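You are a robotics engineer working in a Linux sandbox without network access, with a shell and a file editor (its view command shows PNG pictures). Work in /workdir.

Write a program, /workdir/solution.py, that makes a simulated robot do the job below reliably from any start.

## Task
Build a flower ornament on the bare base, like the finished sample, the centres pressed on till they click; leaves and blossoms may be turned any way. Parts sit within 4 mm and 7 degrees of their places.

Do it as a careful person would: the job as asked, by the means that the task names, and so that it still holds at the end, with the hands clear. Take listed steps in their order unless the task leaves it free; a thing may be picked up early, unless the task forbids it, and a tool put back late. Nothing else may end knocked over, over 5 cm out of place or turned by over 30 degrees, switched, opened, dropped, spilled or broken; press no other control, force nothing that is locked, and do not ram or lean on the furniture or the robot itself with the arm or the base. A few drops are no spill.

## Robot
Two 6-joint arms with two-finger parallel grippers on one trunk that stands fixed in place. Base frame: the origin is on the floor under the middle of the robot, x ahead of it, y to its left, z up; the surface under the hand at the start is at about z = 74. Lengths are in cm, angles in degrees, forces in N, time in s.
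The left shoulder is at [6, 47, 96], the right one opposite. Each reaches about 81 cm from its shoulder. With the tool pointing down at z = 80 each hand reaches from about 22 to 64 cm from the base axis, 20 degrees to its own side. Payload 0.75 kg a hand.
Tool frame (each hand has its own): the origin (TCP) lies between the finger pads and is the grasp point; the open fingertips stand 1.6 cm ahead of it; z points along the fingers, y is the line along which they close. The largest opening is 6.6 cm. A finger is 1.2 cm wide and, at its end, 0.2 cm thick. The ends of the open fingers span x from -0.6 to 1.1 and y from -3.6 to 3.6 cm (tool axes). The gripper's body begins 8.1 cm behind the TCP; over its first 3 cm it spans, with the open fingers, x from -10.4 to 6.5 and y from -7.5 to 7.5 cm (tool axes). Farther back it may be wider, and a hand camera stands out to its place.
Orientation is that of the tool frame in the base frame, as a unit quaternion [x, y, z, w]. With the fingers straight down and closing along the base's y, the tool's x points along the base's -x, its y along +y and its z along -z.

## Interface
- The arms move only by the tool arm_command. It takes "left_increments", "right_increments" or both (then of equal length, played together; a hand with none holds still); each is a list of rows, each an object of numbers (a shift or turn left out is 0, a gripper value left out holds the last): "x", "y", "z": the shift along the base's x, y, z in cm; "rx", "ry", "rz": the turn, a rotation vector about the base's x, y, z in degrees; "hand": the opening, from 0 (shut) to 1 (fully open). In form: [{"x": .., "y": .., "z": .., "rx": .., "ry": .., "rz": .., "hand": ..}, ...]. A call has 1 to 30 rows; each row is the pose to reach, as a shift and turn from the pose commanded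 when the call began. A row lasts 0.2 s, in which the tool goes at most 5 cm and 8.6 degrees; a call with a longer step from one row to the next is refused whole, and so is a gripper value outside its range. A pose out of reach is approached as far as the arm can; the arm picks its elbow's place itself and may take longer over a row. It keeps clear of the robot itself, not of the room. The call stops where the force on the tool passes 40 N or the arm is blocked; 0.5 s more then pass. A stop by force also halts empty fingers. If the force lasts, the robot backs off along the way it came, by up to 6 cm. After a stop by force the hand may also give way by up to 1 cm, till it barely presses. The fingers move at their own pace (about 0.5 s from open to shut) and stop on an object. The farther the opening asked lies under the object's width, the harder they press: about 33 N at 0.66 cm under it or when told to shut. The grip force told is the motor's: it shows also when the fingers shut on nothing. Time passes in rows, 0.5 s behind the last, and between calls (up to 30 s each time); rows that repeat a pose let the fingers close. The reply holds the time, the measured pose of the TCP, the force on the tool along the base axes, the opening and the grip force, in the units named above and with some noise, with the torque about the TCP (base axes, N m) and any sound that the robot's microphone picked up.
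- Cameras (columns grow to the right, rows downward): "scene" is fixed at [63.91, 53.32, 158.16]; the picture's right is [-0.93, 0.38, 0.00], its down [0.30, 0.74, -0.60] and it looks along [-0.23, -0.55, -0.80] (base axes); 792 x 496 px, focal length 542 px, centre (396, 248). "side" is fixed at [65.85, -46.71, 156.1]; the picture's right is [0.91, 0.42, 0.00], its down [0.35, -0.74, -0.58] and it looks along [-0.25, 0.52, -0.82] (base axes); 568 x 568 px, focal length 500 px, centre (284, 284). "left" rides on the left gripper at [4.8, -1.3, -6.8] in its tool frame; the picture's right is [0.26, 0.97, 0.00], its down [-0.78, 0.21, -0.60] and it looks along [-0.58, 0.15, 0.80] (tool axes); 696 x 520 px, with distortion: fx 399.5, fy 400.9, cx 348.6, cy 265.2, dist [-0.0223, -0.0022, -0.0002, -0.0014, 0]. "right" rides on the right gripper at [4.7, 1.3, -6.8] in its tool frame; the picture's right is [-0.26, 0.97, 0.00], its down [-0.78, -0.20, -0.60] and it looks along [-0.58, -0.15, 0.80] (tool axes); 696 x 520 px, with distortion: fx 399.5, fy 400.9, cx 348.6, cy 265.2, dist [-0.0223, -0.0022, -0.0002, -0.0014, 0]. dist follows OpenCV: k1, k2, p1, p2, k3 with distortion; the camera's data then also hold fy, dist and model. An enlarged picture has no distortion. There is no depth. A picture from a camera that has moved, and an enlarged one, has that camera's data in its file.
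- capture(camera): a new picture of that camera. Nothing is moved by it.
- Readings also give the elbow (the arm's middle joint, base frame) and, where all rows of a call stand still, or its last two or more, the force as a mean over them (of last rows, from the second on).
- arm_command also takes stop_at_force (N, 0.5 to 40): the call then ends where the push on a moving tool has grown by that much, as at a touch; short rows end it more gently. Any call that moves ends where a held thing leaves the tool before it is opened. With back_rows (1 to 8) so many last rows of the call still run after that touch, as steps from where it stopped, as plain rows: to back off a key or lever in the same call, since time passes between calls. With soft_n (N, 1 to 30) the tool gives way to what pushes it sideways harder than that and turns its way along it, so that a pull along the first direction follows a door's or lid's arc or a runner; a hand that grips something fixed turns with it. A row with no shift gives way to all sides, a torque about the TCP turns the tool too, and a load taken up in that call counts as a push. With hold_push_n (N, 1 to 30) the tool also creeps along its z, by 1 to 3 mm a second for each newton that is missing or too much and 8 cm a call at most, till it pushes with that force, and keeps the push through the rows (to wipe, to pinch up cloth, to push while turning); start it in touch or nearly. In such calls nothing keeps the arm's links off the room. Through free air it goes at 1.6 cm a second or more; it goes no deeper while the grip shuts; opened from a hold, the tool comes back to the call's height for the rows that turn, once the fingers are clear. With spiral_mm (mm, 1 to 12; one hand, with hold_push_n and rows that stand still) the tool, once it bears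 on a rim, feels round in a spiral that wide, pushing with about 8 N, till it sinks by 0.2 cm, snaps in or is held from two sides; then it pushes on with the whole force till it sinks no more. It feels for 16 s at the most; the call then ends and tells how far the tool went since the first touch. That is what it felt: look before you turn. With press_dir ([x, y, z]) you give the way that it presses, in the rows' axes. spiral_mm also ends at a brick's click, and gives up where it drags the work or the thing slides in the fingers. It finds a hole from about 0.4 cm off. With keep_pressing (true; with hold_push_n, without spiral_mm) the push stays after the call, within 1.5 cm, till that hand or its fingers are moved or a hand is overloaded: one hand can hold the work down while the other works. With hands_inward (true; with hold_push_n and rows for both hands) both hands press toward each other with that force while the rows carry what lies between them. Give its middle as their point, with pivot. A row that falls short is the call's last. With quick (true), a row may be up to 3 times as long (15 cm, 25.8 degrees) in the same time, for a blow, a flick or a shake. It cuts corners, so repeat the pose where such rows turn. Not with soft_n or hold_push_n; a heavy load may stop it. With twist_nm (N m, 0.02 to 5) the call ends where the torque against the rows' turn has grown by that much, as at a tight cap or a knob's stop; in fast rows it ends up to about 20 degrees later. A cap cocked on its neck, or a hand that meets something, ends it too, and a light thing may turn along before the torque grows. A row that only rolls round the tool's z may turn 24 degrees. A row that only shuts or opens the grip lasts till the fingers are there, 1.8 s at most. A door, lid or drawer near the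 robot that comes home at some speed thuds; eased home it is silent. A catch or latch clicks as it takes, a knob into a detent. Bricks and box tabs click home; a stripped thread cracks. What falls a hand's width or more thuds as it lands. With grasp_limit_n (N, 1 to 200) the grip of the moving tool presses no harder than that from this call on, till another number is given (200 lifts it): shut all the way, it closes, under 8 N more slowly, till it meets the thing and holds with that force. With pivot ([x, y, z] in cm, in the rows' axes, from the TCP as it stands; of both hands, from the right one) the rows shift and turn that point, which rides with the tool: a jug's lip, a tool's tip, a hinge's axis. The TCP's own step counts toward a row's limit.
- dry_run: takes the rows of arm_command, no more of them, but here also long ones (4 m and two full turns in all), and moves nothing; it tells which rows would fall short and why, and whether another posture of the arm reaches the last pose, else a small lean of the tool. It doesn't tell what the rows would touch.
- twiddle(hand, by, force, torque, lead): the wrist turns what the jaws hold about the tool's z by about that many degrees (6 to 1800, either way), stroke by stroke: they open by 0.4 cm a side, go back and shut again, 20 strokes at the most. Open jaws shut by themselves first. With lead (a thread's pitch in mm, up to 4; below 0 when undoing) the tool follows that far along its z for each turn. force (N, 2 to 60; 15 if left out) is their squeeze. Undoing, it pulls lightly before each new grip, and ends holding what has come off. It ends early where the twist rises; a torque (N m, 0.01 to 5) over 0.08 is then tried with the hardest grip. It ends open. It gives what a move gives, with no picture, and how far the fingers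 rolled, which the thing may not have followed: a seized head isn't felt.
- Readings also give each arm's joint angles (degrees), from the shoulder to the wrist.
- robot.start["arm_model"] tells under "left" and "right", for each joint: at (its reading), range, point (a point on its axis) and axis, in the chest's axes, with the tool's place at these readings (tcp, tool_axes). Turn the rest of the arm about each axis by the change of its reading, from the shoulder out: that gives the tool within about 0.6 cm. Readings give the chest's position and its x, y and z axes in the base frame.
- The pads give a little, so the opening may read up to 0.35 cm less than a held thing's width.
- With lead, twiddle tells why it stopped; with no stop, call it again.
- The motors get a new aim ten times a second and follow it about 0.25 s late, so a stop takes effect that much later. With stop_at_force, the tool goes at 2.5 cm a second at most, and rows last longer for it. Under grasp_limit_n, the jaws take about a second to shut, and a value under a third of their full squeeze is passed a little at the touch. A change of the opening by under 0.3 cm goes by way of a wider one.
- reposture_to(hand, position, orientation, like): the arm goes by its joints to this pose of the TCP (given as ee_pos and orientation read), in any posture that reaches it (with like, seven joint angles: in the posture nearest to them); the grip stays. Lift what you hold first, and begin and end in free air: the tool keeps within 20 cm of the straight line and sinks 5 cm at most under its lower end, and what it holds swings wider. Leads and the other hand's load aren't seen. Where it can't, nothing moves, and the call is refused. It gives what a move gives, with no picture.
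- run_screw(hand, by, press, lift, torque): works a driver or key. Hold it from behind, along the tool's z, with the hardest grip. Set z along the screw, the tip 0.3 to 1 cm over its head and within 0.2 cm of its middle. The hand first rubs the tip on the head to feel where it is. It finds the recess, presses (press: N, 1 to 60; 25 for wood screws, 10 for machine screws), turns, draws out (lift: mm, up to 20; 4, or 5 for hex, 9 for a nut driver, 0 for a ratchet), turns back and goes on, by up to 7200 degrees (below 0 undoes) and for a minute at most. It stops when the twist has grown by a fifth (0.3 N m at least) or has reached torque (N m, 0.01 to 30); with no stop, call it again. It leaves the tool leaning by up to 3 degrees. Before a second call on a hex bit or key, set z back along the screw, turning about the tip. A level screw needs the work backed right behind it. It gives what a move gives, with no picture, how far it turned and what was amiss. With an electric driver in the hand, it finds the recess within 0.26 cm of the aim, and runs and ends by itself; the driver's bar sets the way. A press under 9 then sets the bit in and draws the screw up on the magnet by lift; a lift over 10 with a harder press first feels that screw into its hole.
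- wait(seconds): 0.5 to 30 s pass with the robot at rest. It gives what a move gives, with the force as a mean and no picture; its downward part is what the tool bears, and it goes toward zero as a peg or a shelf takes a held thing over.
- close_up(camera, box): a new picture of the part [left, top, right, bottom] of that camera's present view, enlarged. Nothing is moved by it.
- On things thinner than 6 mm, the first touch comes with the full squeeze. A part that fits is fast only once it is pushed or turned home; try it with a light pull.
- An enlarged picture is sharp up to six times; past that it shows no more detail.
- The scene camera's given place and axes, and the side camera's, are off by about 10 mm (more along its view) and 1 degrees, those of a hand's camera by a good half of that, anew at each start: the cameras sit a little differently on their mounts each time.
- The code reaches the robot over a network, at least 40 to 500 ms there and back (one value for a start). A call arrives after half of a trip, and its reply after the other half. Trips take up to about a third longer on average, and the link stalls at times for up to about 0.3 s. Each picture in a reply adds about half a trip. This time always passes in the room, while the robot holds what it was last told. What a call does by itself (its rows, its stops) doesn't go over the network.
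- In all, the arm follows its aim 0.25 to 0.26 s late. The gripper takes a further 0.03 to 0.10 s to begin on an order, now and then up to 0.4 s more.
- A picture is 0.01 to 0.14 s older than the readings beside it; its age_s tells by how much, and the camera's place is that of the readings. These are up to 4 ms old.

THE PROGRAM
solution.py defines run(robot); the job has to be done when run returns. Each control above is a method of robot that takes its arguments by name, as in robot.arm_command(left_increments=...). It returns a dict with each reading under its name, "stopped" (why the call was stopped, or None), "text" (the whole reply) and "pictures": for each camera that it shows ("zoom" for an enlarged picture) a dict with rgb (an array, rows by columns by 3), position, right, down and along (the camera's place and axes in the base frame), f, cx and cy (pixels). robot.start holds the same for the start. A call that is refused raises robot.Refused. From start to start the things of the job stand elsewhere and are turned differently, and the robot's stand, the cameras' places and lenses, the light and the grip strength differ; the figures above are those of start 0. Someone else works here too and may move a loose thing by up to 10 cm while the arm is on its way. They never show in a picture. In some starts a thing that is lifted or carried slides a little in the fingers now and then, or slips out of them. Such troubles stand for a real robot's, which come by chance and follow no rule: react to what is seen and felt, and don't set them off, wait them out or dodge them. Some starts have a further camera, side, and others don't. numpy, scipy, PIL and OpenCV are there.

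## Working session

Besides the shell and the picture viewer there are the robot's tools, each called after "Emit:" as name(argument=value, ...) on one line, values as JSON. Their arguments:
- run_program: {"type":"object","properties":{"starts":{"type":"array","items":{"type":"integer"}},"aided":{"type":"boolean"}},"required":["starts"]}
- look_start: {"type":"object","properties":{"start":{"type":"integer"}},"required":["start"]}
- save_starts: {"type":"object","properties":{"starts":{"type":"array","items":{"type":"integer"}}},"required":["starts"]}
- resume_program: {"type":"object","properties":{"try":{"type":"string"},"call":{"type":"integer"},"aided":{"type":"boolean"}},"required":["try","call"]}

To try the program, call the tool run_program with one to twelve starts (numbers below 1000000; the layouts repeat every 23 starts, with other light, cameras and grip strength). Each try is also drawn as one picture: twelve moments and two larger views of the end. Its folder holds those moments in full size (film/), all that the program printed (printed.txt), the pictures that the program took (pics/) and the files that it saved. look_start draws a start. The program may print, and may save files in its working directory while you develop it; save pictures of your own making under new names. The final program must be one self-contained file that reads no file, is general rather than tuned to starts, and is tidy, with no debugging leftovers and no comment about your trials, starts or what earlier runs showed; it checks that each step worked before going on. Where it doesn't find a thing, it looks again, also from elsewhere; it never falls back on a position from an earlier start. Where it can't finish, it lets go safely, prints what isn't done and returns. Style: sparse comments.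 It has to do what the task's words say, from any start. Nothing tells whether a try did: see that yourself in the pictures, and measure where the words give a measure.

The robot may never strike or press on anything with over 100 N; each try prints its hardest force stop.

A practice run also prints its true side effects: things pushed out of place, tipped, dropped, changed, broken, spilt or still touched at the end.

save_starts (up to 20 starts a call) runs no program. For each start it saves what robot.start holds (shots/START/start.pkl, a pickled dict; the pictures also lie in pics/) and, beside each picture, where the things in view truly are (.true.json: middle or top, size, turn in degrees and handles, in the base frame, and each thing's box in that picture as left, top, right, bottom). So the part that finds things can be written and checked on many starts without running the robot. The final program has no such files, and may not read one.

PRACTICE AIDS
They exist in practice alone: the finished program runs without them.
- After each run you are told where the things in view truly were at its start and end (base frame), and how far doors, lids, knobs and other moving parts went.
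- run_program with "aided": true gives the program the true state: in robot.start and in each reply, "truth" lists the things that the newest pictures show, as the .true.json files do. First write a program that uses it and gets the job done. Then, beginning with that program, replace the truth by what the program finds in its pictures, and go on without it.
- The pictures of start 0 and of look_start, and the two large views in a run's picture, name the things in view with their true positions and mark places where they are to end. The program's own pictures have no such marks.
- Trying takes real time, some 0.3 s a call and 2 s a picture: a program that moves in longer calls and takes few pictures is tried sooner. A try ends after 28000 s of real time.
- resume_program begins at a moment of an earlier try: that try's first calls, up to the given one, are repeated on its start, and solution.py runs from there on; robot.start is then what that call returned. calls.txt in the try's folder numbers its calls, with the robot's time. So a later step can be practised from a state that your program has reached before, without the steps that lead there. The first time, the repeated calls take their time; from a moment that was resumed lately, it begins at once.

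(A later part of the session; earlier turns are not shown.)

Emit:
run_program(starts=[115,116,117,118,119,120,121,122,123,124,125,149])

```text
start 115: the program ran to its end; ended at 1129 s after 658 calls; force stops 0; side effects: none; picture: runs/035_start115/film.png
truly, at the start (base frame, cm): bare clay base middle [51.3, -0.5, 76.2], turned -90.0 degrees; short stem middle [35.4, 20.7, 80.7], turned -100.0 degrees; clay leaf pair middle [64.7, 17.5, 74.5], turned 99.0 degrees; pink clay blossom middle [46.0, 29.6, 74.5], turned 67.0 degrees; tallest stem middle [46.0, 18.9, 82.7], turned -100.0 degrees; clay leaf pair middle [39.9, 6.6, 74.5], turned 2.0 degrees; blue clay blossom middle [38.6, -0.5, 74.5], turned -58.0 degrees; shortest stem middle [40.7, 19.8, 79.7], turned -100.0 degrees; clay leaf pair middle [54.1, -22.3, 74.5], turned 11.0 degrees; white clay blossom middle [39.4, -16.5, 74.5], turned 169.0 degrees; tall stem middle [51.3, 17.9, 81.7], turned -100.0 degrees; clay leaf pair middle [62.6, 10.1, 74.5], turned 6.0 degrees; purple clay blossom middle [28.2, -21.2, 74.5], turned -94.0 degrees; red heart bead middle [64.3, -22.2, 74.6], turned -102.0 degrees; orange heart bead middle [29.3, 4.9, 74.6], turned -147.0 degrees; flower centre middle [27.9, 15.7, 74.7], turned 5.0 degrees
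truly, at the end (base frame, cm): bare clay base middle [51.3, -0.5, 76.2], turned -90.0 degrees; short stem middle [53.6, 10.0, 80.8], turned -2.0 degrees; clay leaf pair middle [54.0, 3.0, 86.2], turned 119.0 degrees; pink clay blossom middle [53.4, 10.1, 85.2], turned 142.0 degrees; tallest stem middle [54.0, 3.0, 82.8], turned -2.0 degrees; clay leaf pair middle [53.6, 9.9, 82.2], turned -34.0 degrees; blue clay blossom middle [53.9, 2.9, 89.2], turned -116.0 degrees; shortest stem middle [53.6, -4.0, 79.8], turned 108.0 degrees; clay leaf pair middle [54.0, -11.0, 84.2], turned 17.0 degrees; white clay blossom middle [53.7, -3.9, 83.2], turned 40.0 degrees; tall stem middle [54.0, -11.0, 81.8], turned -35.0 degrees; clay leaf pair middle [53.6, -3.9, 80.2], turned 44.0 degrees; purple clay blossom middle [54.2, -11.0, 87.2], turned 17.0 degrees; red heart bead middle [48.9, 6.5, 77.8], turned -90.0 degrees; orange heart bead middle [48.9, -7.5, 77.8], turned -89.0 degrees; flower centre middle [54.0, -11.0, 88.5], turned -67.0 degrees
Trying again: the 13.6 cm stem could not be seen against its seat.
Trying again: the 13.6 cm stem could not be seen against its seat.
The ornament is finished.

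start 116: the program ran to its end; ended at 1008 s after 592 calls; force stops 0; side effects: none; picture: runs/035_start116/film.png
truly, at the start (base frame, cm): bare clay base middle [51.9, 6.6, 76.2], turned -94.0 degrees; short stem middle [33.1, 31.5, 80.7], turned -88.0 degrees; clay leaf pair middle [40.1, 21.8, 74.5], turned 15.0 degrees; pink clay blossom middle [30.3, 20.4, 74.5], turned -94.0 degrees; tallest stem middle [43.9, 31.8, 82.7], turned -88.0 degrees; clay leaf pair middle [37.8, 14.3, 74.5], turned -116.0 degrees; blue clay blossom middle [25.6, 6.0, 74.5], turned -76.0 degrees; shortest stem middle [38.5, 31.7, 79.7], turned -88.0 degrees; clay leaf pair middle [33.4, -7.8, 74.5], turned -112.0 degrees; white clay blossom middle [59.5, -16.1, 74.5], turned 72.0 degrees; tall stem middle [49.3, 32.0, 81.7], turned -88.0 degrees; clay leaf pair middle [64.3, 9.7, 74.5], turned -168.0 degrees; purple clay blossom middle [44.9, -17.9, 74.5], turned 169.0 degrees; red heart bead middle [27.4, -5.0, 74.6], turned -4.0 degrees; orange heart bead middle [35.6, 4.3, 74.6], turned -26.0 degrees; flower centre middle [37.4, 39.2, 74.7], turned 164.0 degrees
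truly, at the end (base frame, cm): bare clay base middle [51.8, 6.6, 76.2], turned -93.0 degrees; short stem middle [54.7, 17.0, 80.8], turned 12.0 degrees; clay leaf pair middle [54.7, 9.9, 86.2], turned 141.0 degrees; pink clay blossom middle [54.6, 17.1, 85.2], turned 112.0 degrees; tallest stem middle [54.7, 10.0, 82.8], turned 106.0 degrees; clay leaf pair middle [53.9, 2.9, 80.2], turned 140.0 degrees; blue clay blossom middle [54.7, 10.2, 89.2], turned 106.0 degrees; shortest stem middle [53.9, 3.0, 79.8], turned 141.0 degrees; clay leaf pair middle [53.9, -4.0, 84.2], turned 27.0 degrees; white clay blossom middle [53.8, 3.2, 83.2], turned 119.0 degrees; tall stem middle [53.9, -4.0, 81.8], turned 136.0 degrees; clay leaf pair middle [54.8, 17.0, 82.2], turned 110.0 degrees; purple clay blossom middle [54.0, -4.1, 87.2], turned -66.0 degrees; red heart bead middle [49.7, 13.7, 77.8], turned -93.0 degrees; orange heart bead middle [49.0, -0.2, 77.8], turned -92.0 degrees; flower centre middle [54.7, 17.0, 86.5], turned -151.0 degrees
The ornament is finished.

start 117: the program ran to its end; ended at 1079 s after 631 calls; force stops 0; side effects: none; picture: runs/035_start117/film.png
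truly, at the start (base frame, cm): bare clay base middle [44.8, -6.3, 76.2], turned -90.0 degrees; short stem middle [29.3, 15.7, 80.7], turned -93.0 degrees; clay leaf pair middle [65.8, 15.2, 74.5], turned -147.0 degrees; pink clay blossom middle [57.0, 4.9, 74.5], turned -82.0 degrees; tallest stem middle [40.1, 15.1, 82.7], turned -93.0 degrees; clay leaf pair middle [30.8, -5.5, 74.5], turned 79.0 degrees; blue clay blossom middle [25.1, 4.9, 74.5], turned -80.0 degrees; shortest stem middle [34.7, 15.4, 79.7], turned -93.0 degrees; clay leaf pair middle [58.1, -5.9, 74.5], turned 72.0 degrees; white clay blossom middle [59.9, -21.4, 74.5], turned 26.0 degrees; tall stem middle [45.5, 14.8, 81.7], turned -93.0 degrees; clay leaf pair middle [34.7, -16.4, 74.5], turned 48.0 degrees; purple clay blossom middle [40.1, -28.7, 74.5], turned -26.0 degrees; red heart bead middle [53.0, -31.0, 74.6], turned -19.0 degrees; orange heart bead middle [28.1, -21.0, 74.6], turned -94.0 degrees; flower centre middle [51.7, 19.8, 74.7], turned -142.0 degrees
truly, at the end (base frame, cm): bare clay base middle [44.8, -6.3, 76.2], turned -89.0 degrees; short stem middle [47.0, 4.2, 80.8], turned -102.0 degrees; clay leaf pair middle [47.5, -2.8, 86.2], turned 138.0 degrees; pink clay blossom middle [47.1, 4.1, 85.2], turned -49.0 degrees; tallest stem middle [47.4, -2.8, 82.8], turned 124.0 degrees; clay leaf pair middle [47.0, 4.2, 82.2], turned 109.0 degrees; blue clay blossom middle [47.3, -2.9, 89.2], turned -153.0 degrees; shortest stem middle [47.1, -9.8, 79.8], turned 112.0 degrees; clay leaf pair middle [47.2, -9.8, 80.2], turned -23.0 degrees; white clay blossom middle [47.3, -9.8, 83.2], turned 6.0 degrees; tall stem middle [47.6, -16.8, 81.8], turned 158.0 degrees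; clay leaf pair middle [47.6, -16.8, 84.2], turned -35.0 degrees; purple clay blossom middle [47.4, -16.9, 87.2], turned -171.0 degrees; red heart bead middle [42.3, 0.7, 77.8], turned -89.0 degrees; orange heart bead middle [42.4, -13.4, 77.8], turned -89.0 degrees; flower centre middle [47.6, -16.8, 88.5], turned -44.0 degrees
Trying again: the green leaf is not where it was taken to be.
Trying again: the right arm was stopped: stopped in row 17 (right hand): the held thing left the tool; the commanded pose is now the measured one.
The ornament is finished.

start 118: the program ran to its end; ended at 1182 s after 602 calls; force stops 0; side effects: none; picture: runs/035_start118/film.png
truly, at the start (base frame, cm): bare clay base middle [56.2, -5.1, 76.2], turned -114.0 degrees; short stem middle [30.8, 13.9, 80.7], turned -91.0 degrees; clay leaf pair middle [34.9, 22.0, 74.5], turned 63.0 degrees; pink clay blossom middle [25.7, 22.8, 74.5], turned 70.0 degrees; tallest stem middle [41.6, 13.7, 82.7], turned -91.0 degrees; clay leaf pair middle [27.0, -15.1, 74.5], turned -21.0 degrees; blue clay blossom middle [23.0, 0.1, 74.5], turned 16.0 degrees; shortest stem middle [36.2, 13.8, 79.7], turned -91.0 degrees; clay leaf pair middle [32.4, -4.0, 74.5], turned 108.0 degrees; white clay blossom middle [68.3, -25.9, 74.5], turned -27.0 degrees; tall stem middle [47.0, 13.6, 81.7], turned -91.0 degrees; clay leaf pair middle [32.6, -23.2, 74.5], turned -40.0 degrees; purple clay blossom middle [54.9, -27.4, 74.5], turned 164.0 degrees; red heart bead middle [44.3, -25.9, 74.6], turned -82.0 degrees; orange heart bead middle [40.3, -9.3, 74.6], turned 73.0 degrees; flower centre middle [19.7, 10.0, 74.7], turned -83.0 degrees
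truly, at the end (base frame, cm): bare clay base middle [56.2, -5.1, 76.2], turned -114.0 degrees; short stem middle [62.5, 3.6, 80.8], turned 138.0 degrees; clay leaf pair middle [62.5, 3.6, 82.2], turned 141.0 degrees; pink clay blossom middle [62.4, 3.6, 85.2], turned 177.0 degrees; tallest stem middle [60.1, -3.0, 82.8], turned -113.0 degrees; clay leaf pair middle [56.9, -9.3, 80.2], turned -144.0 degrees; blue clay blossom middle [60.0, -3.2, 89.2], turned -105.0 degrees; shortest stem middle [56.9, -9.3, 79.8], turned -144.0 degrees; clay leaf pair middle [54.5, -15.8, 84.2], turned 3.0 degrees; white clay blossom middle [57.1, -9.4, 83.2], turned -18.0 degrees; tall stem middle [54.4, -15.8, 81.8], turned -139.0 degrees; clay leaf pair middle [60.0, -3.0, 86.2], turned -131.0 degrees; purple clay blossom middle [54.4, -15.9, 87.2], turned -129.0 degrees; red heart bead middle [56.8, 2.3, 77.8], turned -112.0 degrees; orange heart bead middle [51.2, -10.6, 77.8], turned -113.0 degrees; flower centre middle [62.5, 3.6, 86.5], turned 71.0 degrees
Trying again: the yellow centre is not where it was taken to be.
The ornament is finished.

start 119: the program ran to its end; ended at 944 s after 559 calls; force stops 0; side effects: none; picture: runs/035_start119/film.png
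truly, at the start (base frame, cm): bare clay base middle [50.5, -0.2, 76.2], turned -89.0 degrees; short stem middle [35.4, 18.8, 80.7], turned -93.0 degrees; clay leaf pair middle [35.6, 12.2, 74.5], turned 4.0 degrees; pink clay blossom middle [47.6, 25.7, 74.5], turned 89.0 degrees; tallest stem middle [46.2, 18.2, 82.7], turned -93.0 degrees; clay leaf pair middle [54.1, -24.8, 74.5], turned -124.0 degrees; blue clay blossom middle [36.4, -14.3, 74.5], turned -171.0 degrees; shortest stem middle [40.8, 18.5, 79.7], turned -93.0 degrees; clay leaf pair middle [37.9, -2.5, 74.5], turned 158.0 degrees; white clay blossom middle [65.8, -7.2, 74.5], turned 8.0 degrees; tall stem middle [51.6, 17.9, 81.7], turned -93.0 degrees; clay leaf pair middle [68.7, -22.8, 74.5], turned -3.0 degrees; purple clay blossom middle [46.4, -25.4, 74.5], turned -2.0 degrees; red heart bead middle [27.7, -13.2, 74.6], turned -127.0 degrees; orange heart bead middle [27.6, -3.2, 74.6], turned -172.0 degrees; flower centre middle [57.8, 22.3, 74.7], turned -102.0 degrees
truly, at the end (base frame, cm): bare clay base middle [50.5, -0.2, 76.2], turned -89.0 degrees; short stem middle [52.6, 10.4, 80.8], turned 61.0 degrees; clay leaf pair middle [52.6, 10.4, 82.2], turned -25.0 degrees; pink clay blossom middle [52.6, 10.6, 85.2], turned 97.0 degrees; tallest stem middle [53.2, 3.4, 82.8], turned -25.0 degrees; clay leaf pair middle [53.4, -10.7, 84.2], turned -146.0 degrees; blue clay blossom middle [53.0, 3.3, 89.2], turned -168.0 degrees; shortest stem middle [52.9, -3.6, 79.8], turned 128.0 degrees; clay leaf pair middle [52.9, -3.6, 80.2], turned -137.0 degrees; white clay blossom middle [53.0, -3.7, 83.2], turned -29.0 degrees; tall stem middle [53.4, -10.6, 81.8], turned -30.0 degrees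; clay leaf pair middle [53.1, 3.4, 86.2], turned 46.0 degrees; purple clay blossom middle [53.3, -10.7, 87.2], turned -135.0 degrees; red heart bead middle [48.0, 6.8, 77.8], turned -89.0 degrees; orange heart bead middle [48.2, -7.2, 77.8], turned -88.0 degrees; flower centre middle [53.4, -10.6, 88.5], turned 28.0 degrees
The ornament is finished.

start 120: the program ran to its end; ended at 1336 s after 645 calls; force stops 0; side effects: none; picture: runs/035_start120/film.png
truly, at the start (base frame, cm): bare clay base middle [50.8, -9.0, 76.2], turned -89.0 degrees; short stem middle [37.0, 12.3, 80.7], turned -87.0 degrees; clay leaf pair middle [65.9, 10.8, 74.5], turned -86.0 degrees; pink clay blossom middle [30.7, 0.3, 74.5], turned -101.0 degrees; tallest stem middle [47.8, 12.9, 82.7], turned -87.0 degrees; clay leaf pair middle [39.2, 4.1, 74.5], turned -144.0 degrees; blue clay blossom middle [30.8, -12.2, 74.5], turned -38.0 degrees; shortest stem middle [42.4, 12.6, 79.7], turned -87.0 degrees; clay leaf pair middle [39.7, -15.9, 74.5], turned 26.0 degrees; white clay blossom middle [59.6, -30.7, 74.5], turned 111.0 degrees; tall stem middle [53.2, 13.2, 81.7], turned -87.0 degrees; clay leaf pair middle [40.2, -30.8, 74.5], turned -86.0 degrees; purple clay blossom middle [33.2, -24.6, 74.5], turned 129.0 degrees; red heart bead middle [50.6, -32.1, 74.6], turned -163.0 degrees; orange heart bead middle [63.6, -5.5, 74.6], turned -82.0 degrees; flower centre middle [60.1, 15.9, 74.7], turned -117.0 degrees
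truly, at the end (base frame, cm): bare clay base middle [50.8, -9.0, 76.2], turned -89.0 degrees; short stem middle [52.9, 1.6, 80.8], turned -92.0 degrees; clay leaf pair middle [52.9, 1.6, 82.2], turned -45.0 degrees; pink clay blossom middle [53.1, 1.5, 85.2], turned -10.0 degrees; tallest stem middle [53.5, -5.5, 82.8], turned -15.0 degrees; clay leaf pair middle [53.2, -12.5, 80.2], turned -171.0 degrees; blue clay blossom middle [53.5, -5.3, 89.2], turned 77.0 degrees; shortest stem middle [53.2, -12.5, 79.8], turned 146.0 degrees; clay leaf pair middle [53.5, -5.5, 86.2], turned -126.0 degrees; white clay blossom middle [53.1, -12.3, 83.2], turned 108.0 degrees; tall stem middle [53.7, -19.4, 81.8], turned -72.0 degrees; clay leaf pair middle [53.7, -19.4, 84.2], turned -1.0 degrees; purple clay blossom middle [53.5, -19.5, 87.2], turned -157.0 degrees; red heart bead middle [48.3, -2.1, 77.8], turned -89.0 degrees; orange heart bead middle [48.5, -16.0, 77.8], turned -88.0 degrees; flower centre middle [53.5, -5.5, 90.5], turned -82.0 degrees
Trying again: the orange heart can't be put on as it is held.
The ornament is finished.

start 121: the program ran to its end; ended at 1842 s after 934 calls; force stops 0; side effects: none; picture: runs/035_start121/film.png
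truly, at the start (base frame, cm): bare clay base middle [46.4, -5.8, 76.2], turned -91.0 degrees; short stem middle [42.9, 14.1, 80.7], turned -91.0 degrees; clay leaf pair middle [46.8, 20.4, 74.5], turned 160.0 degrees; pink clay blossom middle [33.9, -1.1, 74.5], turned -76.0 degrees; tallest stem middle [53.7, 14.0, 82.7], turned -91.0 degrees; clay leaf pair middle [31.6, 16.0, 74.5], turned -166.0 degrees; blue clay blossom middle [37.7, -27.8, 74.5], turned 18.0 degrees; shortest stem middle [48.3, 14.0, 79.7], turned -91.0 degrees; clay leaf pair middle [23.5, 4.7, 74.5], turned 105.0 degrees; white clay blossom middle [58.6, -14.6, 74.5], turned 26.0 degrees; tall stem middle [59.1, 13.9, 81.7], turned -91.0 degrees; clay leaf pair middle [33.4, -16.0, 74.5], turned -147.0 degrees; purple clay blossom middle [50.9, -24.7, 74.5], turned 94.0 degrees; red heart bead middle [58.8, -26.1, 74.6], turned -7.0 degrees; orange heart bead middle [57.3, -5.5, 74.6], turned 145.0 degrees; flower centre middle [18.9, 1.4, 74.7], turned 0.0 degrees
truly, at the end (base frame, cm): bare clay base middle [46.4, -5.7, 76.2], turned -91.0 degrees; short stem middle [48.8, 4.7, 80.8], turned -113.0 degrees; clay leaf pair middle [49.1, -2.3, 86.2], turned 148.0 degrees; pink clay blossom middle [48.8, 4.6, 85.2], turned -72.0 degrees; tallest stem middle [49.1, -2.3, 82.8], turned -121.0 degrees; clay leaf pair middle [48.9, 4.7, 82.2], turned -74.0 degrees; blue clay blossom middle [49.1, -2.4, 89.2], turned -96.0 degrees; shortest stem middle [48.6, -9.3, 79.8], turned -11.0 degrees; clay leaf pair middle [48.9, -16.3, 84.2], turned 41.0 degrees; white clay blossom middle [48.8, -9.1, 83.2], turned 33.0 degrees; tall stem middle [48.9, -16.3, 81.8], turned -107.0 degrees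; clay leaf pair middle [48.6, -9.2, 80.2], turned 30.0 degrees; purple clay blossom middle [49.0, -16.4, 87.2], turned -36.0 degrees; red heart bead middle [44.1, 1.3, 77.8], turned -91.0 degrees; orange heart bead middle [43.8, -12.7, 77.8], turned -91.0 degrees; flower centre middle [48.9, -16.3, 88.5], turned -127.0 degrees
Trying again: the yellow centre is not where it was taken to be.
Trying again: the yellow centre is not where it was taken to be.
Trying again: the yellow centre is not where it was taken to be.
Trying again: the yellow centre is not where it was taken to be.
Not done: the centre on the 15.6 cm stem.

start 122: the program ran to its end; ended at 1654 s after 951 calls; force stops 0; side effects: none; picture: runs/035_start122/film.png
truly, at the start (base frame, cm): bare clay base middle [52.6, -12.4, 76.2], turned -89.0 degrees; short stem middle [34.9, 10.2, 80.7], turned -93.0 degrees; clay leaf pair middle [63.0, -6.0, 74.5], turned 114.0 degrees; pink clay blossom middle [41.3, -0.1, 74.5], turned -30.0 degrees; tallest stem middle [45.7, 9.7, 82.7], turned -93.0 degrees; clay leaf pair middle [32.0, -6.5, 74.5], turned -140.0 degrees; blue clay blossom middle [31.0, -28.1, 74.5], turned -83.0 degrees; shortest stem middle [40.3, 10.0, 79.7], turned -93.0 degrees; clay leaf pair middle [45.6, 17.2, 74.5], turned 71.0 degrees; white clay blossom middle [67.9, -20.5, 74.5], turned 136.0 degrees; tall stem middle [51.1, 9.4, 81.7], turned -93.0 degrees; clay leaf pair middle [40.6, -12.2, 74.5], turned 108.0 degrees; purple clay blossom middle [41.6, -24.3, 74.5], turned 170.0 degrees; red heart bead middle [45.1, -37.2, 74.6], turned 60.0 degrees; orange heart bead middle [32.9, -18.5, 74.6], turned -73.0 degrees; flower centre middle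 [63.7, 11.1, 74.7], turned 10.0 degrees
truly, at the end (base frame, cm): bare clay base middle [52.6, -12.4, 76.2], turned -89.0 degrees; short stem middle [54.7, -1.8, 80.8], turned -150.0 degrees; clay leaf pair middle [55.2, -8.8, 86.2], turned 35.0 degrees; pink clay blossom middle [54.6, -2.0, 85.2], turned -81.0 degrees; tallest stem middle [55.3, -8.8, 82.8], turned -119.0 degrees; clay leaf pair middle [55.6, -22.8, 84.2], turned -32.0 degrees; blue clay blossom middle [55.4, -8.7, 89.2], turned 39.0 degrees; shortest stem middle [55.0, -15.8, 79.8], turned -84.0 degrees; clay leaf pair middle [54.6, -1.8, 82.2], turned 125.0 degrees; white clay blossom middle [55.0, -15.7, 83.2], turned 106.0 degrees; tall stem middle [55.6, -22.8, 81.8], turned 171.0 degrees; clay leaf pair middle [55.0, -15.9, 80.2], turned -166.0 degrees; purple clay blossom middle [55.8, -22.8, 87.2], turned -9.0 degrees; red heart bead middle [50.0, -5.5, 77.8], turned -89.0 degrees; orange heart bead middle [50.3, -19.4, 77.8], turned -88.0 degrees; flower centre middle [54.7, -1.8, 86.5], turned 13.0 degrees
A step failed: the yellow centre is not where it was taken to be.
A step failed: the yellow centre is not where it was taken to be.
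Trying again: the yellow centre is not where it was taken to be.
Not done: the centre on the 15.6 cm stem.

start 123: the program ran to its end; ended at 1247 s after 604 calls; force stops 0; side effects: none; picture: runs/035_start123/film.png
truly, at the start (base frame, cm): bare clay base middle [46.3, -5.5, 76.2], turned -90.0 degrees; short stem middle [30.8, 12.7, 80.7], turned -88.0 degrees; clay leaf pair middle [35.0, 0.5, 74.5], turned 166.0 degrees; pink clay blossom middle [22.0, 9.2, 74.5], turned -116.0 degrees; tallest stem middle [41.6, 13.1, 82.7], turned -88.0 degrees; clay leaf pair middle [21.0, -15.1, 74.5], turned -154.0 degrees; blue clay blossom middle [26.0, 0.2, 74.5], turned -85.0 degrees; shortest stem middle [36.2, 12.9, 79.7], turned -88.0 degrees; clay leaf pair middle [49.1, -25.1, 74.5], turned 102.0 degrees; white clay blossom middle [68.8, -20.1, 74.5], turned -62.0 degrees; tall stem middle [47.0, 13.3, 81.7], turned -88.0 degrees; clay leaf pair middle [59.6, 12.1, 74.5], turned 128.0 degrees; purple clay blossom middle [57.7, -2.1, 74.5], turned -92.0 degrees; red heart bead middle [60.4, -22.7, 74.6], turned 116.0 degrees; orange heart bead middle [32.6, -11.3, 74.6], turned -72.0 degrees; flower centre middle [30.0, 23.4, 74.7], turned -49.0 degrees
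truly, at the end (base frame, cm): bare clay base middle [46.3, -5.5, 76.2], turned -90.0 degrees; short stem middle [48.6, 5.0, 80.8], turned -101.0 degrees; clay leaf pair middle [49.0, -16.0, 84.2], turned 144.0 degrees; pink clay blossom middle [48.7, 5.0, 85.2], turned -10.0 degrees; tallest stem middle [49.0, -2.0, 82.8], turned -11.0 degrees; clay leaf pair middle [49.0, -2.0, 86.2], turned 26.0 degrees; blue clay blossom middle [48.8, -1.9, 89.2], turned 154.0 degrees; shortest stem middle [48.6, -9.0, 79.8], turned 165.0 degrees; clay leaf pair middle [48.6, -9.0, 80.2], turned -166.0 degrees; white clay blossom middle [48.8, -9.0, 83.2], turned 5.0 degrees; tall stem middle [49.0, -16.0, 81.8], turned 167.0 degrees; clay leaf pair middle [48.6, 5.0, 82.2], turned 135.0 degrees; purple clay blossom middle [48.9, -15.9, 87.2], turned 145.0 degrees; red heart bead middle [43.8, 1.5, 77.8], turned -90.0 degrees; orange heart bead middle [43.9, -12.5, 77.8], turned -90.0 degrees; flower centre middle [48.6, -9.0, 84.5], turned 77.0 degrees
The ornament is finished.

start 124: the program ran to its end; ended at 1437 s after 810 calls; force stops 0; side effects: none; picture: runs/035_start124/film.png
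truly, at the start (base frame, cm): bare clay base middle [48.5, -5.2, 76.2], turned -91.0 degrees; short stem middle [29.7, 14.2, 80.7], turned -90.0 degrees; clay leaf pair middle [36.6, -0.6, 74.5], turned 179.0 degrees; pink clay blossom middle [20.3, 6.8, 74.5], turned -103.0 degrees; tallest stem middle [40.5, 14.2, 82.7], turned -90.0 degrees; clay leaf pair middle [45.3, -27.5, 74.5], turned 63.0 degrees; blue clay blossom middle [26.7, -15.8, 74.5], turned -97.0 degrees; shortest stem middle [35.1, 14.2, 79.7], turned -90.0 degrees; clay leaf pair middle [27.5, -5.0, 74.5], turned -3.0 degrees; white clay blossom middle [35.5, -30.5, 74.5], turned -85.0 degrees; tall stem middle [45.9, 14.2, 81.7], turned -90.0 degrees; clay leaf pair middle [34.6, 25.6, 74.5], turned 129.0 degrees; purple clay blossom middle [59.8, -20.2, 74.5], turned 58.0 degrees; red heart bead middle [37.7, -7.6, 74.6], turned -5.0 degrees; orange heart bead middle [28.9, 2.8, 74.6], turned 102.0 degrees; flower centre middle [54.7, 20.5, 74.7], turned 100.0 degrees
truly, at the end (base frame, cm): bare clay base middle [48.5, -5.2, 76.2], turned -91.0 degrees; short stem middle [50.9, 5.3, 80.8], turned 34.0 degrees; clay leaf pair middle [50.9, 5.2, 82.2], turned 127.0 degrees; pink clay blossom middle [51.1, 5.3, 85.2], turned 20.0 degrees; tallest stem middle [51.2, -1.7, 82.8], turned -156.0 degrees; clay leaf pair middle [51.1, -15.7, 84.2], turned 177.0 degrees; blue clay blossom middle [51.2, -1.5, 89.2], turned 117.0 degrees; shortest stem middle [50.7, -8.7, 79.8], turned 170.0 degrees; clay leaf pair middle [50.7, -8.7, 80.2], turned -169.0 degrees; white clay blossom middle [50.7, -8.5, 83.2], turned 114.0 degrees; tall stem middle [51.0, -15.7, 81.8], turned -147.0 degrees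; clay leaf pair middle [51.3, -1.7, 86.2], turned -30.0 degrees; purple clay blossom middle [51.2, -15.8, 87.2], turned -35.0 degrees; red heart bead middle [46.1, 1.9, 77.8], turned -90.0 degrees; orange heart bead middle [45.9, -12.1, 77.8], turned -92.0 degrees; flower centre middle [50.9, 5.3, 86.5], turned 86.0 degrees
Trying again: the 13.6 cm stem did not stay on its seat.
Trying again: the 13.6 cm stem is not in the fingers.
The ornament is finished.

start 125: the program ran to its end; ended at 962 s after 550 calls; force stops 0; side effects: none; picture: runs/035_start125/film.png
truly, at the start (base frame, cm): bare clay base middle [47.6, 5.0, 76.2], turned -90.0 degrees; short stem middle [29.7, 24.2, 80.7], turned -90.0 degrees; clay leaf pair middle [62.3, 20.9, 74.5], turned 152.0 degrees; pink clay blossom middle [21.9, 10.6, 74.5], turned -164.0 degrees; tallest stem middle [40.5, 24.2, 82.7], turned -90.0 degrees; clay leaf pair middle [32.5, 9.2, 74.5], turned -62.0 degrees; blue clay blossom middle [34.8, -2.6, 74.5], turned 167.0 degrees; shortest stem middle [35.1, 24.2, 79.7], turned -90.0 degrees; clay leaf pair middle [61.3, 5.7, 74.5], turned -86.0 degrees; white clay blossom middle [59.8, -10.8, 74.5], turned -115.0 degrees; tall stem middle [45.9, 24.2, 81.7], turned -90.0 degrees; clay leaf pair middle [25.9, -9.3, 74.5], turned 41.0 degrees; purple clay blossom middle [46.6, -15.6, 74.5], turned -32.0 degrees; red heart bead middle [28.3, -19.2, 74.6], turned 172.0 degrees; orange heart bead middle [38.3, -22.4, 74.6], turned 71.0 degrees; flower centre middle [62.3, 32.6, 74.7], turned 11.0 degrees
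truly, at the end (base frame, cm): bare clay base middle [47.6, 5.0, 76.2], turned -90.0 degrees; short stem middle [49.8, 15.5, 80.8], turned 122.0 degrees; clay leaf pair middle [50.0, 1.6, 80.2], turned 126.0 degrees; pink clay blossom middle [50.0, 15.4, 85.2], turned -26.0 degrees; tallest stem middle [50.3, 8.5, 82.8], turned 82.0 degrees; clay leaf pair middle [50.3, 8.5, 86.2], turned 126.0 degrees; blue clay blossom middle [50.2, 8.6, 89.2], turned 148.0 degrees; shortest stem middle [50.0, 1.5, 79.8], turned 130.0 degrees; clay leaf pair middle [49.8, 15.5, 82.2], turned -47.0 degrees; white clay blossom middle [49.9, 1.4, 83.2], turned -142.0 degrees; tall stem middle [50.4, -5.4, 81.8], turned -1.0 degrees; clay leaf pair middle [50.4, -5.4, 84.2], turned -154.0 degrees; purple clay blossom middle [50.3, -5.5, 87.2], turned -164.0 degrees; red heart bead middle [45.2, 12.0, 77.8], turned -90.0 degrees; orange heart bead middle [45.2, -2.0, 77.8], turned -89.0 degrees; flower centre middle [50.0, 1.5, 84.5], turned -35.0 degrees
The ornament is finished.

start 149: the program ran to its end; ended at 1306 s after 654 calls; force stops 0; side effects: none; picture: runs/035_start149/film.png
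truly, at the start (base frame, cm): bare clay base middle [56.7, -6.4, 76.2], turned -87.0 degrees; short stem middle [37.1, 16.5, 80.7], turned -96.0 degrees; clay leaf pair middle [68.7, 12.5, 74.5], turned -104.0 degrees; pink clay blossom middle [36.7, 3.4, 74.5], turned -85.0 degrees; tallest stem middle [47.9, 15.5, 82.7], turned -96.0 degrees; clay leaf pair middle [45.8, 0.7, 74.5], turned 8.0 degrees; blue clay blossom middle [33.5, -5.1, 74.5], turned -57.0 degrees; shortest stem middle [42.5, 16.0, 79.7], turned -96.0 degrees; clay leaf pair middle [42.4, -4.9, 74.5], turned -2.0 degrees; white clay blossom middle [44.8, -11.7, 74.5], turned 137.0 degrees; tall stem middle [53.3, 14.9, 81.7], turned -96.0 degrees; clay leaf pair middle [35.1, -23.8, 74.5], turned 105.0 degrees; purple clay blossom middle [73.1, -26.6, 74.5], turned 12.0 degrees; red heart bead middle [56.0, -30.1, 74.6], turned 89.0 degrees; orange heart bead middle [45.9, -21.2, 74.6], turned 91.0 degrees; flower centre middle [44.7, 23.7, 74.7], turned 87.0 degrees
truly, at the end (base frame, cm): bare clay base middle [56.6, -6.4, 76.2], turned -87.0 degrees; short stem middle [58.3, 4.2, 80.8], turned 126.0 degrees; clay leaf pair middle [59.0, -2.8, 86.2], turned -142.0 degrees; pink clay blossom middle [58.2, 4.1, 85.2], turned -145.0 degrees; tallest stem middle [59.1, -2.8, 82.8], turned -179.0 degrees; clay leaf pair middle [58.3, 4.2, 82.2], turned -29.0 degrees; blue clay blossom middle [58.9, -2.8, 89.2], turned -176.0 degrees; shortest stem middle [59.1, -9.8, 79.8], turned -179.0 degrees; clay leaf pair middle [59.8, -16.8, 84.2], turned 30.0 degrees; white clay blossom middle [59.0, -9.8, 83.2], turned -146.0 degrees; tall stem middle [59.8, -16.7, 81.8], turned -98.0 degrees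; clay leaf pair middle [59.1, -9.8, 80.2], turned -145.0 degrees; purple clay blossom middle [60.0, -16.7, 87.2], turned 22.0 degrees; red heart bead middle [53.8, 0.5, 77.8], turned -87.0 degrees; orange heart bead middle [54.5, -13.5, 77.8], turned -87.0 degrees; flower centre middle [58.3, 4.2, 86.5], turned -155.0 degrees
Trying again: the green leaf is not where it was taken to be.
The ornament is finished.
```

```bash
cd /workdir; for s in 121 122; do echo == $s; grep -E "(MOVE|part the|FAILED|NO WAY).*centre|raking|stroke|locate centre" runs/035_start$s/log.txt | sed 's/np.float64//; s/ lean.*//' | cut -c1-125; done
```

```text
== 121
[47 79] part the yellow centre [18.95  1.49] -0.00 1.00
[47 79] part the yellow centre [37.23 11.35] 0.00 1.00
[47 79] part the yellow centre [55.99  8.42] 0.00 0.95
[47 79] part the yellow centre [56.76  2.18] 0.00 0.92
[98 203] MOVE the 15.6 cm stem [53.65 13.98 74.75] -0.01 left (336, 0.0, 0.0) 38 to the 15.6 cm stem raking
[110 235]   locate centre [56.13  8.19 74.  ] 0.00 1.00 6.41 1.00
[110 235]   stroke -3.13 [-4.15  1.74  0.  ] 63.39
[121 261]   locate centre [53.    9.24 74.  ] 0.00 0.89 6.55 0.89
[121 261]   stroke -7.35 [-4.45  0.69  0.  ] 60.28
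[132 288]   locate centre [49.75  9.74 74.  ] 0.00 0.92 5.89 0.92
[132 288]   stroke -7.82 [-4.49 -0.36 -0.  ] 57.45
[143 315]   locate centre [46.21  9.32 74.  ] 0.00 0.90 3.64 0.72
[143 315]   stroke -99.00 None 55.09
[159 342] MOVE the yellow centre [46.21  9.32 74.  ] -4.93 left (84, 0.0, 0.0) 1 to [26. -3. 74.] 
[161 353]   locate centre [46.39  9.18 74.  ] 0.00 0.95 3.30 0.43
[161 353] FAILED the yellow centre is not where it was taken to be
[220 458] MOVE the yellow centre [56.76  2.18 73.98] -3.98 left (288, 0.0, 0.0) 32 to [31. -8. 74.] 
[222 468]   locate centre [56.85  2.12 74.  ] 0.00 1.00 6.76 1.00
[224 472]   locate centre [56.85  2.12 74.  ] 0.00 0.00 6.63 0.00
[224 472] FAILED the yellow centre is not where it was taken to be
[282 572] MOVE the yellow centre [46.31  9.38 74.  ] -5.30 left (84, 0.0, 0.0) 2 to [26. -3. 74.] 
[284 585]   locate centre [46.4   9.21 74.  ] -0.00 0.89 3.31 0.36
[284 585] FAILED the yellow centre is not where it was taken to be
[341 686] MOVE the yellow centre [58.36 -5.   74.01] -2.72 right (72, 0.0, 0.0) 37 to [37.  6. 74.] 
[343 695]   locate centre [58.35 -5.25 74.  ] -0.00 0.98 6.17 0.98
[345 699]   locate centre [58.36 -5.26 74.  ] 0.00 0.95 6.23 0.95
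[439 898] MOVE the yellow centre [36.8   6.52 74.  ] -0.01 right (144, 0.0, 0.0) 26 to the centre on the 9.6 cm stem 
[442 910]   locate centre [36.85  6.44 74.  ] -65.98 0.87 6.53 0.87
[444 914]   locate centre [36.85  6.45 74.  ] -65.98 0.98 6.51 0.98
[544 1100] MOVE the yellow centre [37.23 11.35 73.98] -0.04 left (48, 0.0, 0.0) 26 to the centre on the 11.6 cm stem 
[546 1109]   locate centre [37.34 11.34 74.  ] 0.00 1.00 6.48 1.00
[548 1113]   locate centre [37.31 11.31 74.  ] 0.00 1.00 6.66 1.00
[652 1330] MOVE the yellow centre [ 53.34 -42.48  74.  ] -0.01 right (144, 0.0, 0.0) 26 to the centre on the 13.6 cm stem 
[654 1339]   locate centre [ 53.32 -43.08  74.  ] -0.00 0.52 6.52 0.27
[654 1339] FAILED the yellow centre is not where it was taken to be
[704 1427] MOVE the yellow centre [18.95  1.49 73.99] -0.59 right (180, 0.0, 0.0) 37 to the centre on the 13.6 cm stem 
[706 1432]   locate centre [19.15  1.19 74.  ] -0.00 1.00 6.46 1.00
[708 1436]   locate centre [19.14  1.19 74.  ] -0.00 1.00 6.41 1.00
[833 1669] NO WAY the centre on the 15.6 cm stem []
[883 1756] NO WAY the centre on the 15.6 cm stem []
[934 1842] NO WAY the centre on the 15.6 cm stem []
== 122
[47 67] part the yellow centre [57.29  6.02] 0.00 0.96
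[47 67] part the yellow centre [58.99 19.2 ] -0.00 1.00
[47 67] part the yellow centre [63.69 11.13] -0.00 0.94
[47 67] part the yellow centre [26.96  4.44] -0.00 0.96
[141 278] MOVE the 15.6 cm stem [45.84  9.77 74.81] -0.88 right (48, 0.0, 0.0) 82 to the 15.6 cm stem raking
[154 312]   locate centre [57.5   6.17 74.  ] 0.00 1.00 6.52 1.00
[154 312]   stroke -1.62 [-3.86 -2.31 -0.  ] 74.03
[166 339]   locate centre [54.51  4.64 74.  ] 0.00 0.97 6.47 0.97
[166 339]   stroke -2.56 [-4.31 -1.3  -0.  ] 70.86
[177 364]   locate centre [51.33  3.24 74.  ] 0.00 1.00 2.98 0.47
[177 364] FAILED the yellow centre is not where it was taken to be
[287 546] MOVE the 15.6 cm stem [55.36 -8.77 74.9 ] -0.01 right (48, 0.0, 0.0) 38 to the 15.6 cm stem raking
[299 572]   locate centre [51.26  3.21 74.  ] 0.00 0.88 3.60 0.43
[299 572] FAILED the yellow centre is not where it was taken to be
[419 767] MOVE the yellow centre [ 58.  -42.4  74. ] -0.01 right (108, 0.0, 0.0) 26 to the centre on the 9.6 cm stem 
[421 777]   locate centre [ 58.22 -43.02  74.  ] -0.00 0.47 6.19 0.25
[421 777] FAILED the yellow centre is not where it was taken to be
[469 840] MOVE the yellow centre [26.96  4.44 73.99] -0.04 right (96, 0.0, 0.0) 26 to the centre on the 9.6 cm stem 
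[471 849]   locate centre [26.97  4.65 74.  ] -0.00 1.00 6.44 1.00
[473 852]   locate centre [26.98  4.63 74.  ] -0.00 1.00 6.49 1.00
[591 1053] MOVE the yellow centre [63.69 11.13 73.99] -0.71 left (312, 0.0, 0.0) 42 to the centre on the 11.6 cm stem 
[593 1058]   locate centre [63.68 11.31 74.  ] -0.00 1.00 6.35 1.00
[595 1062]   locate centre [63.68 11.3  74.  ] -0.00 1.00 6.52 1.00
[712 1284] MOVE the yellow centre [58.99 19.2  73.99] -2.21 left (300, 0.0, 0.0) 26 to [37.  0. 74.] 
[714 1291]   locate centre [58.98 19.31 74.  ] -0.00 1.00 6.46 1.00
[716 1294]   locate centre [58.99 19.32 74.  ] -0.00 1.00 6.59 1.00
[726 1314] MOVE the yellow centre [37.16 -0.16 74.  ] -0.01 right (84, 0.0, 0.0) 26 to the centre on the 13.6 cm stem 
[729 1323]   locate centre [37.25 -0.28 74.  ] -14.37 1.00 6.42 1.00
[731 1326]   locate centre [37.25 -0.32 74.  ] -14.37 1.00 6.50 1.00
[856 1523] NO WAY the centre on the 15.6 cm stem []
[904 1591] NO WAY the centre on the 15.6 cm stem []
[951 1654] NO WAY the centre on the 15.6 cm stem []
```

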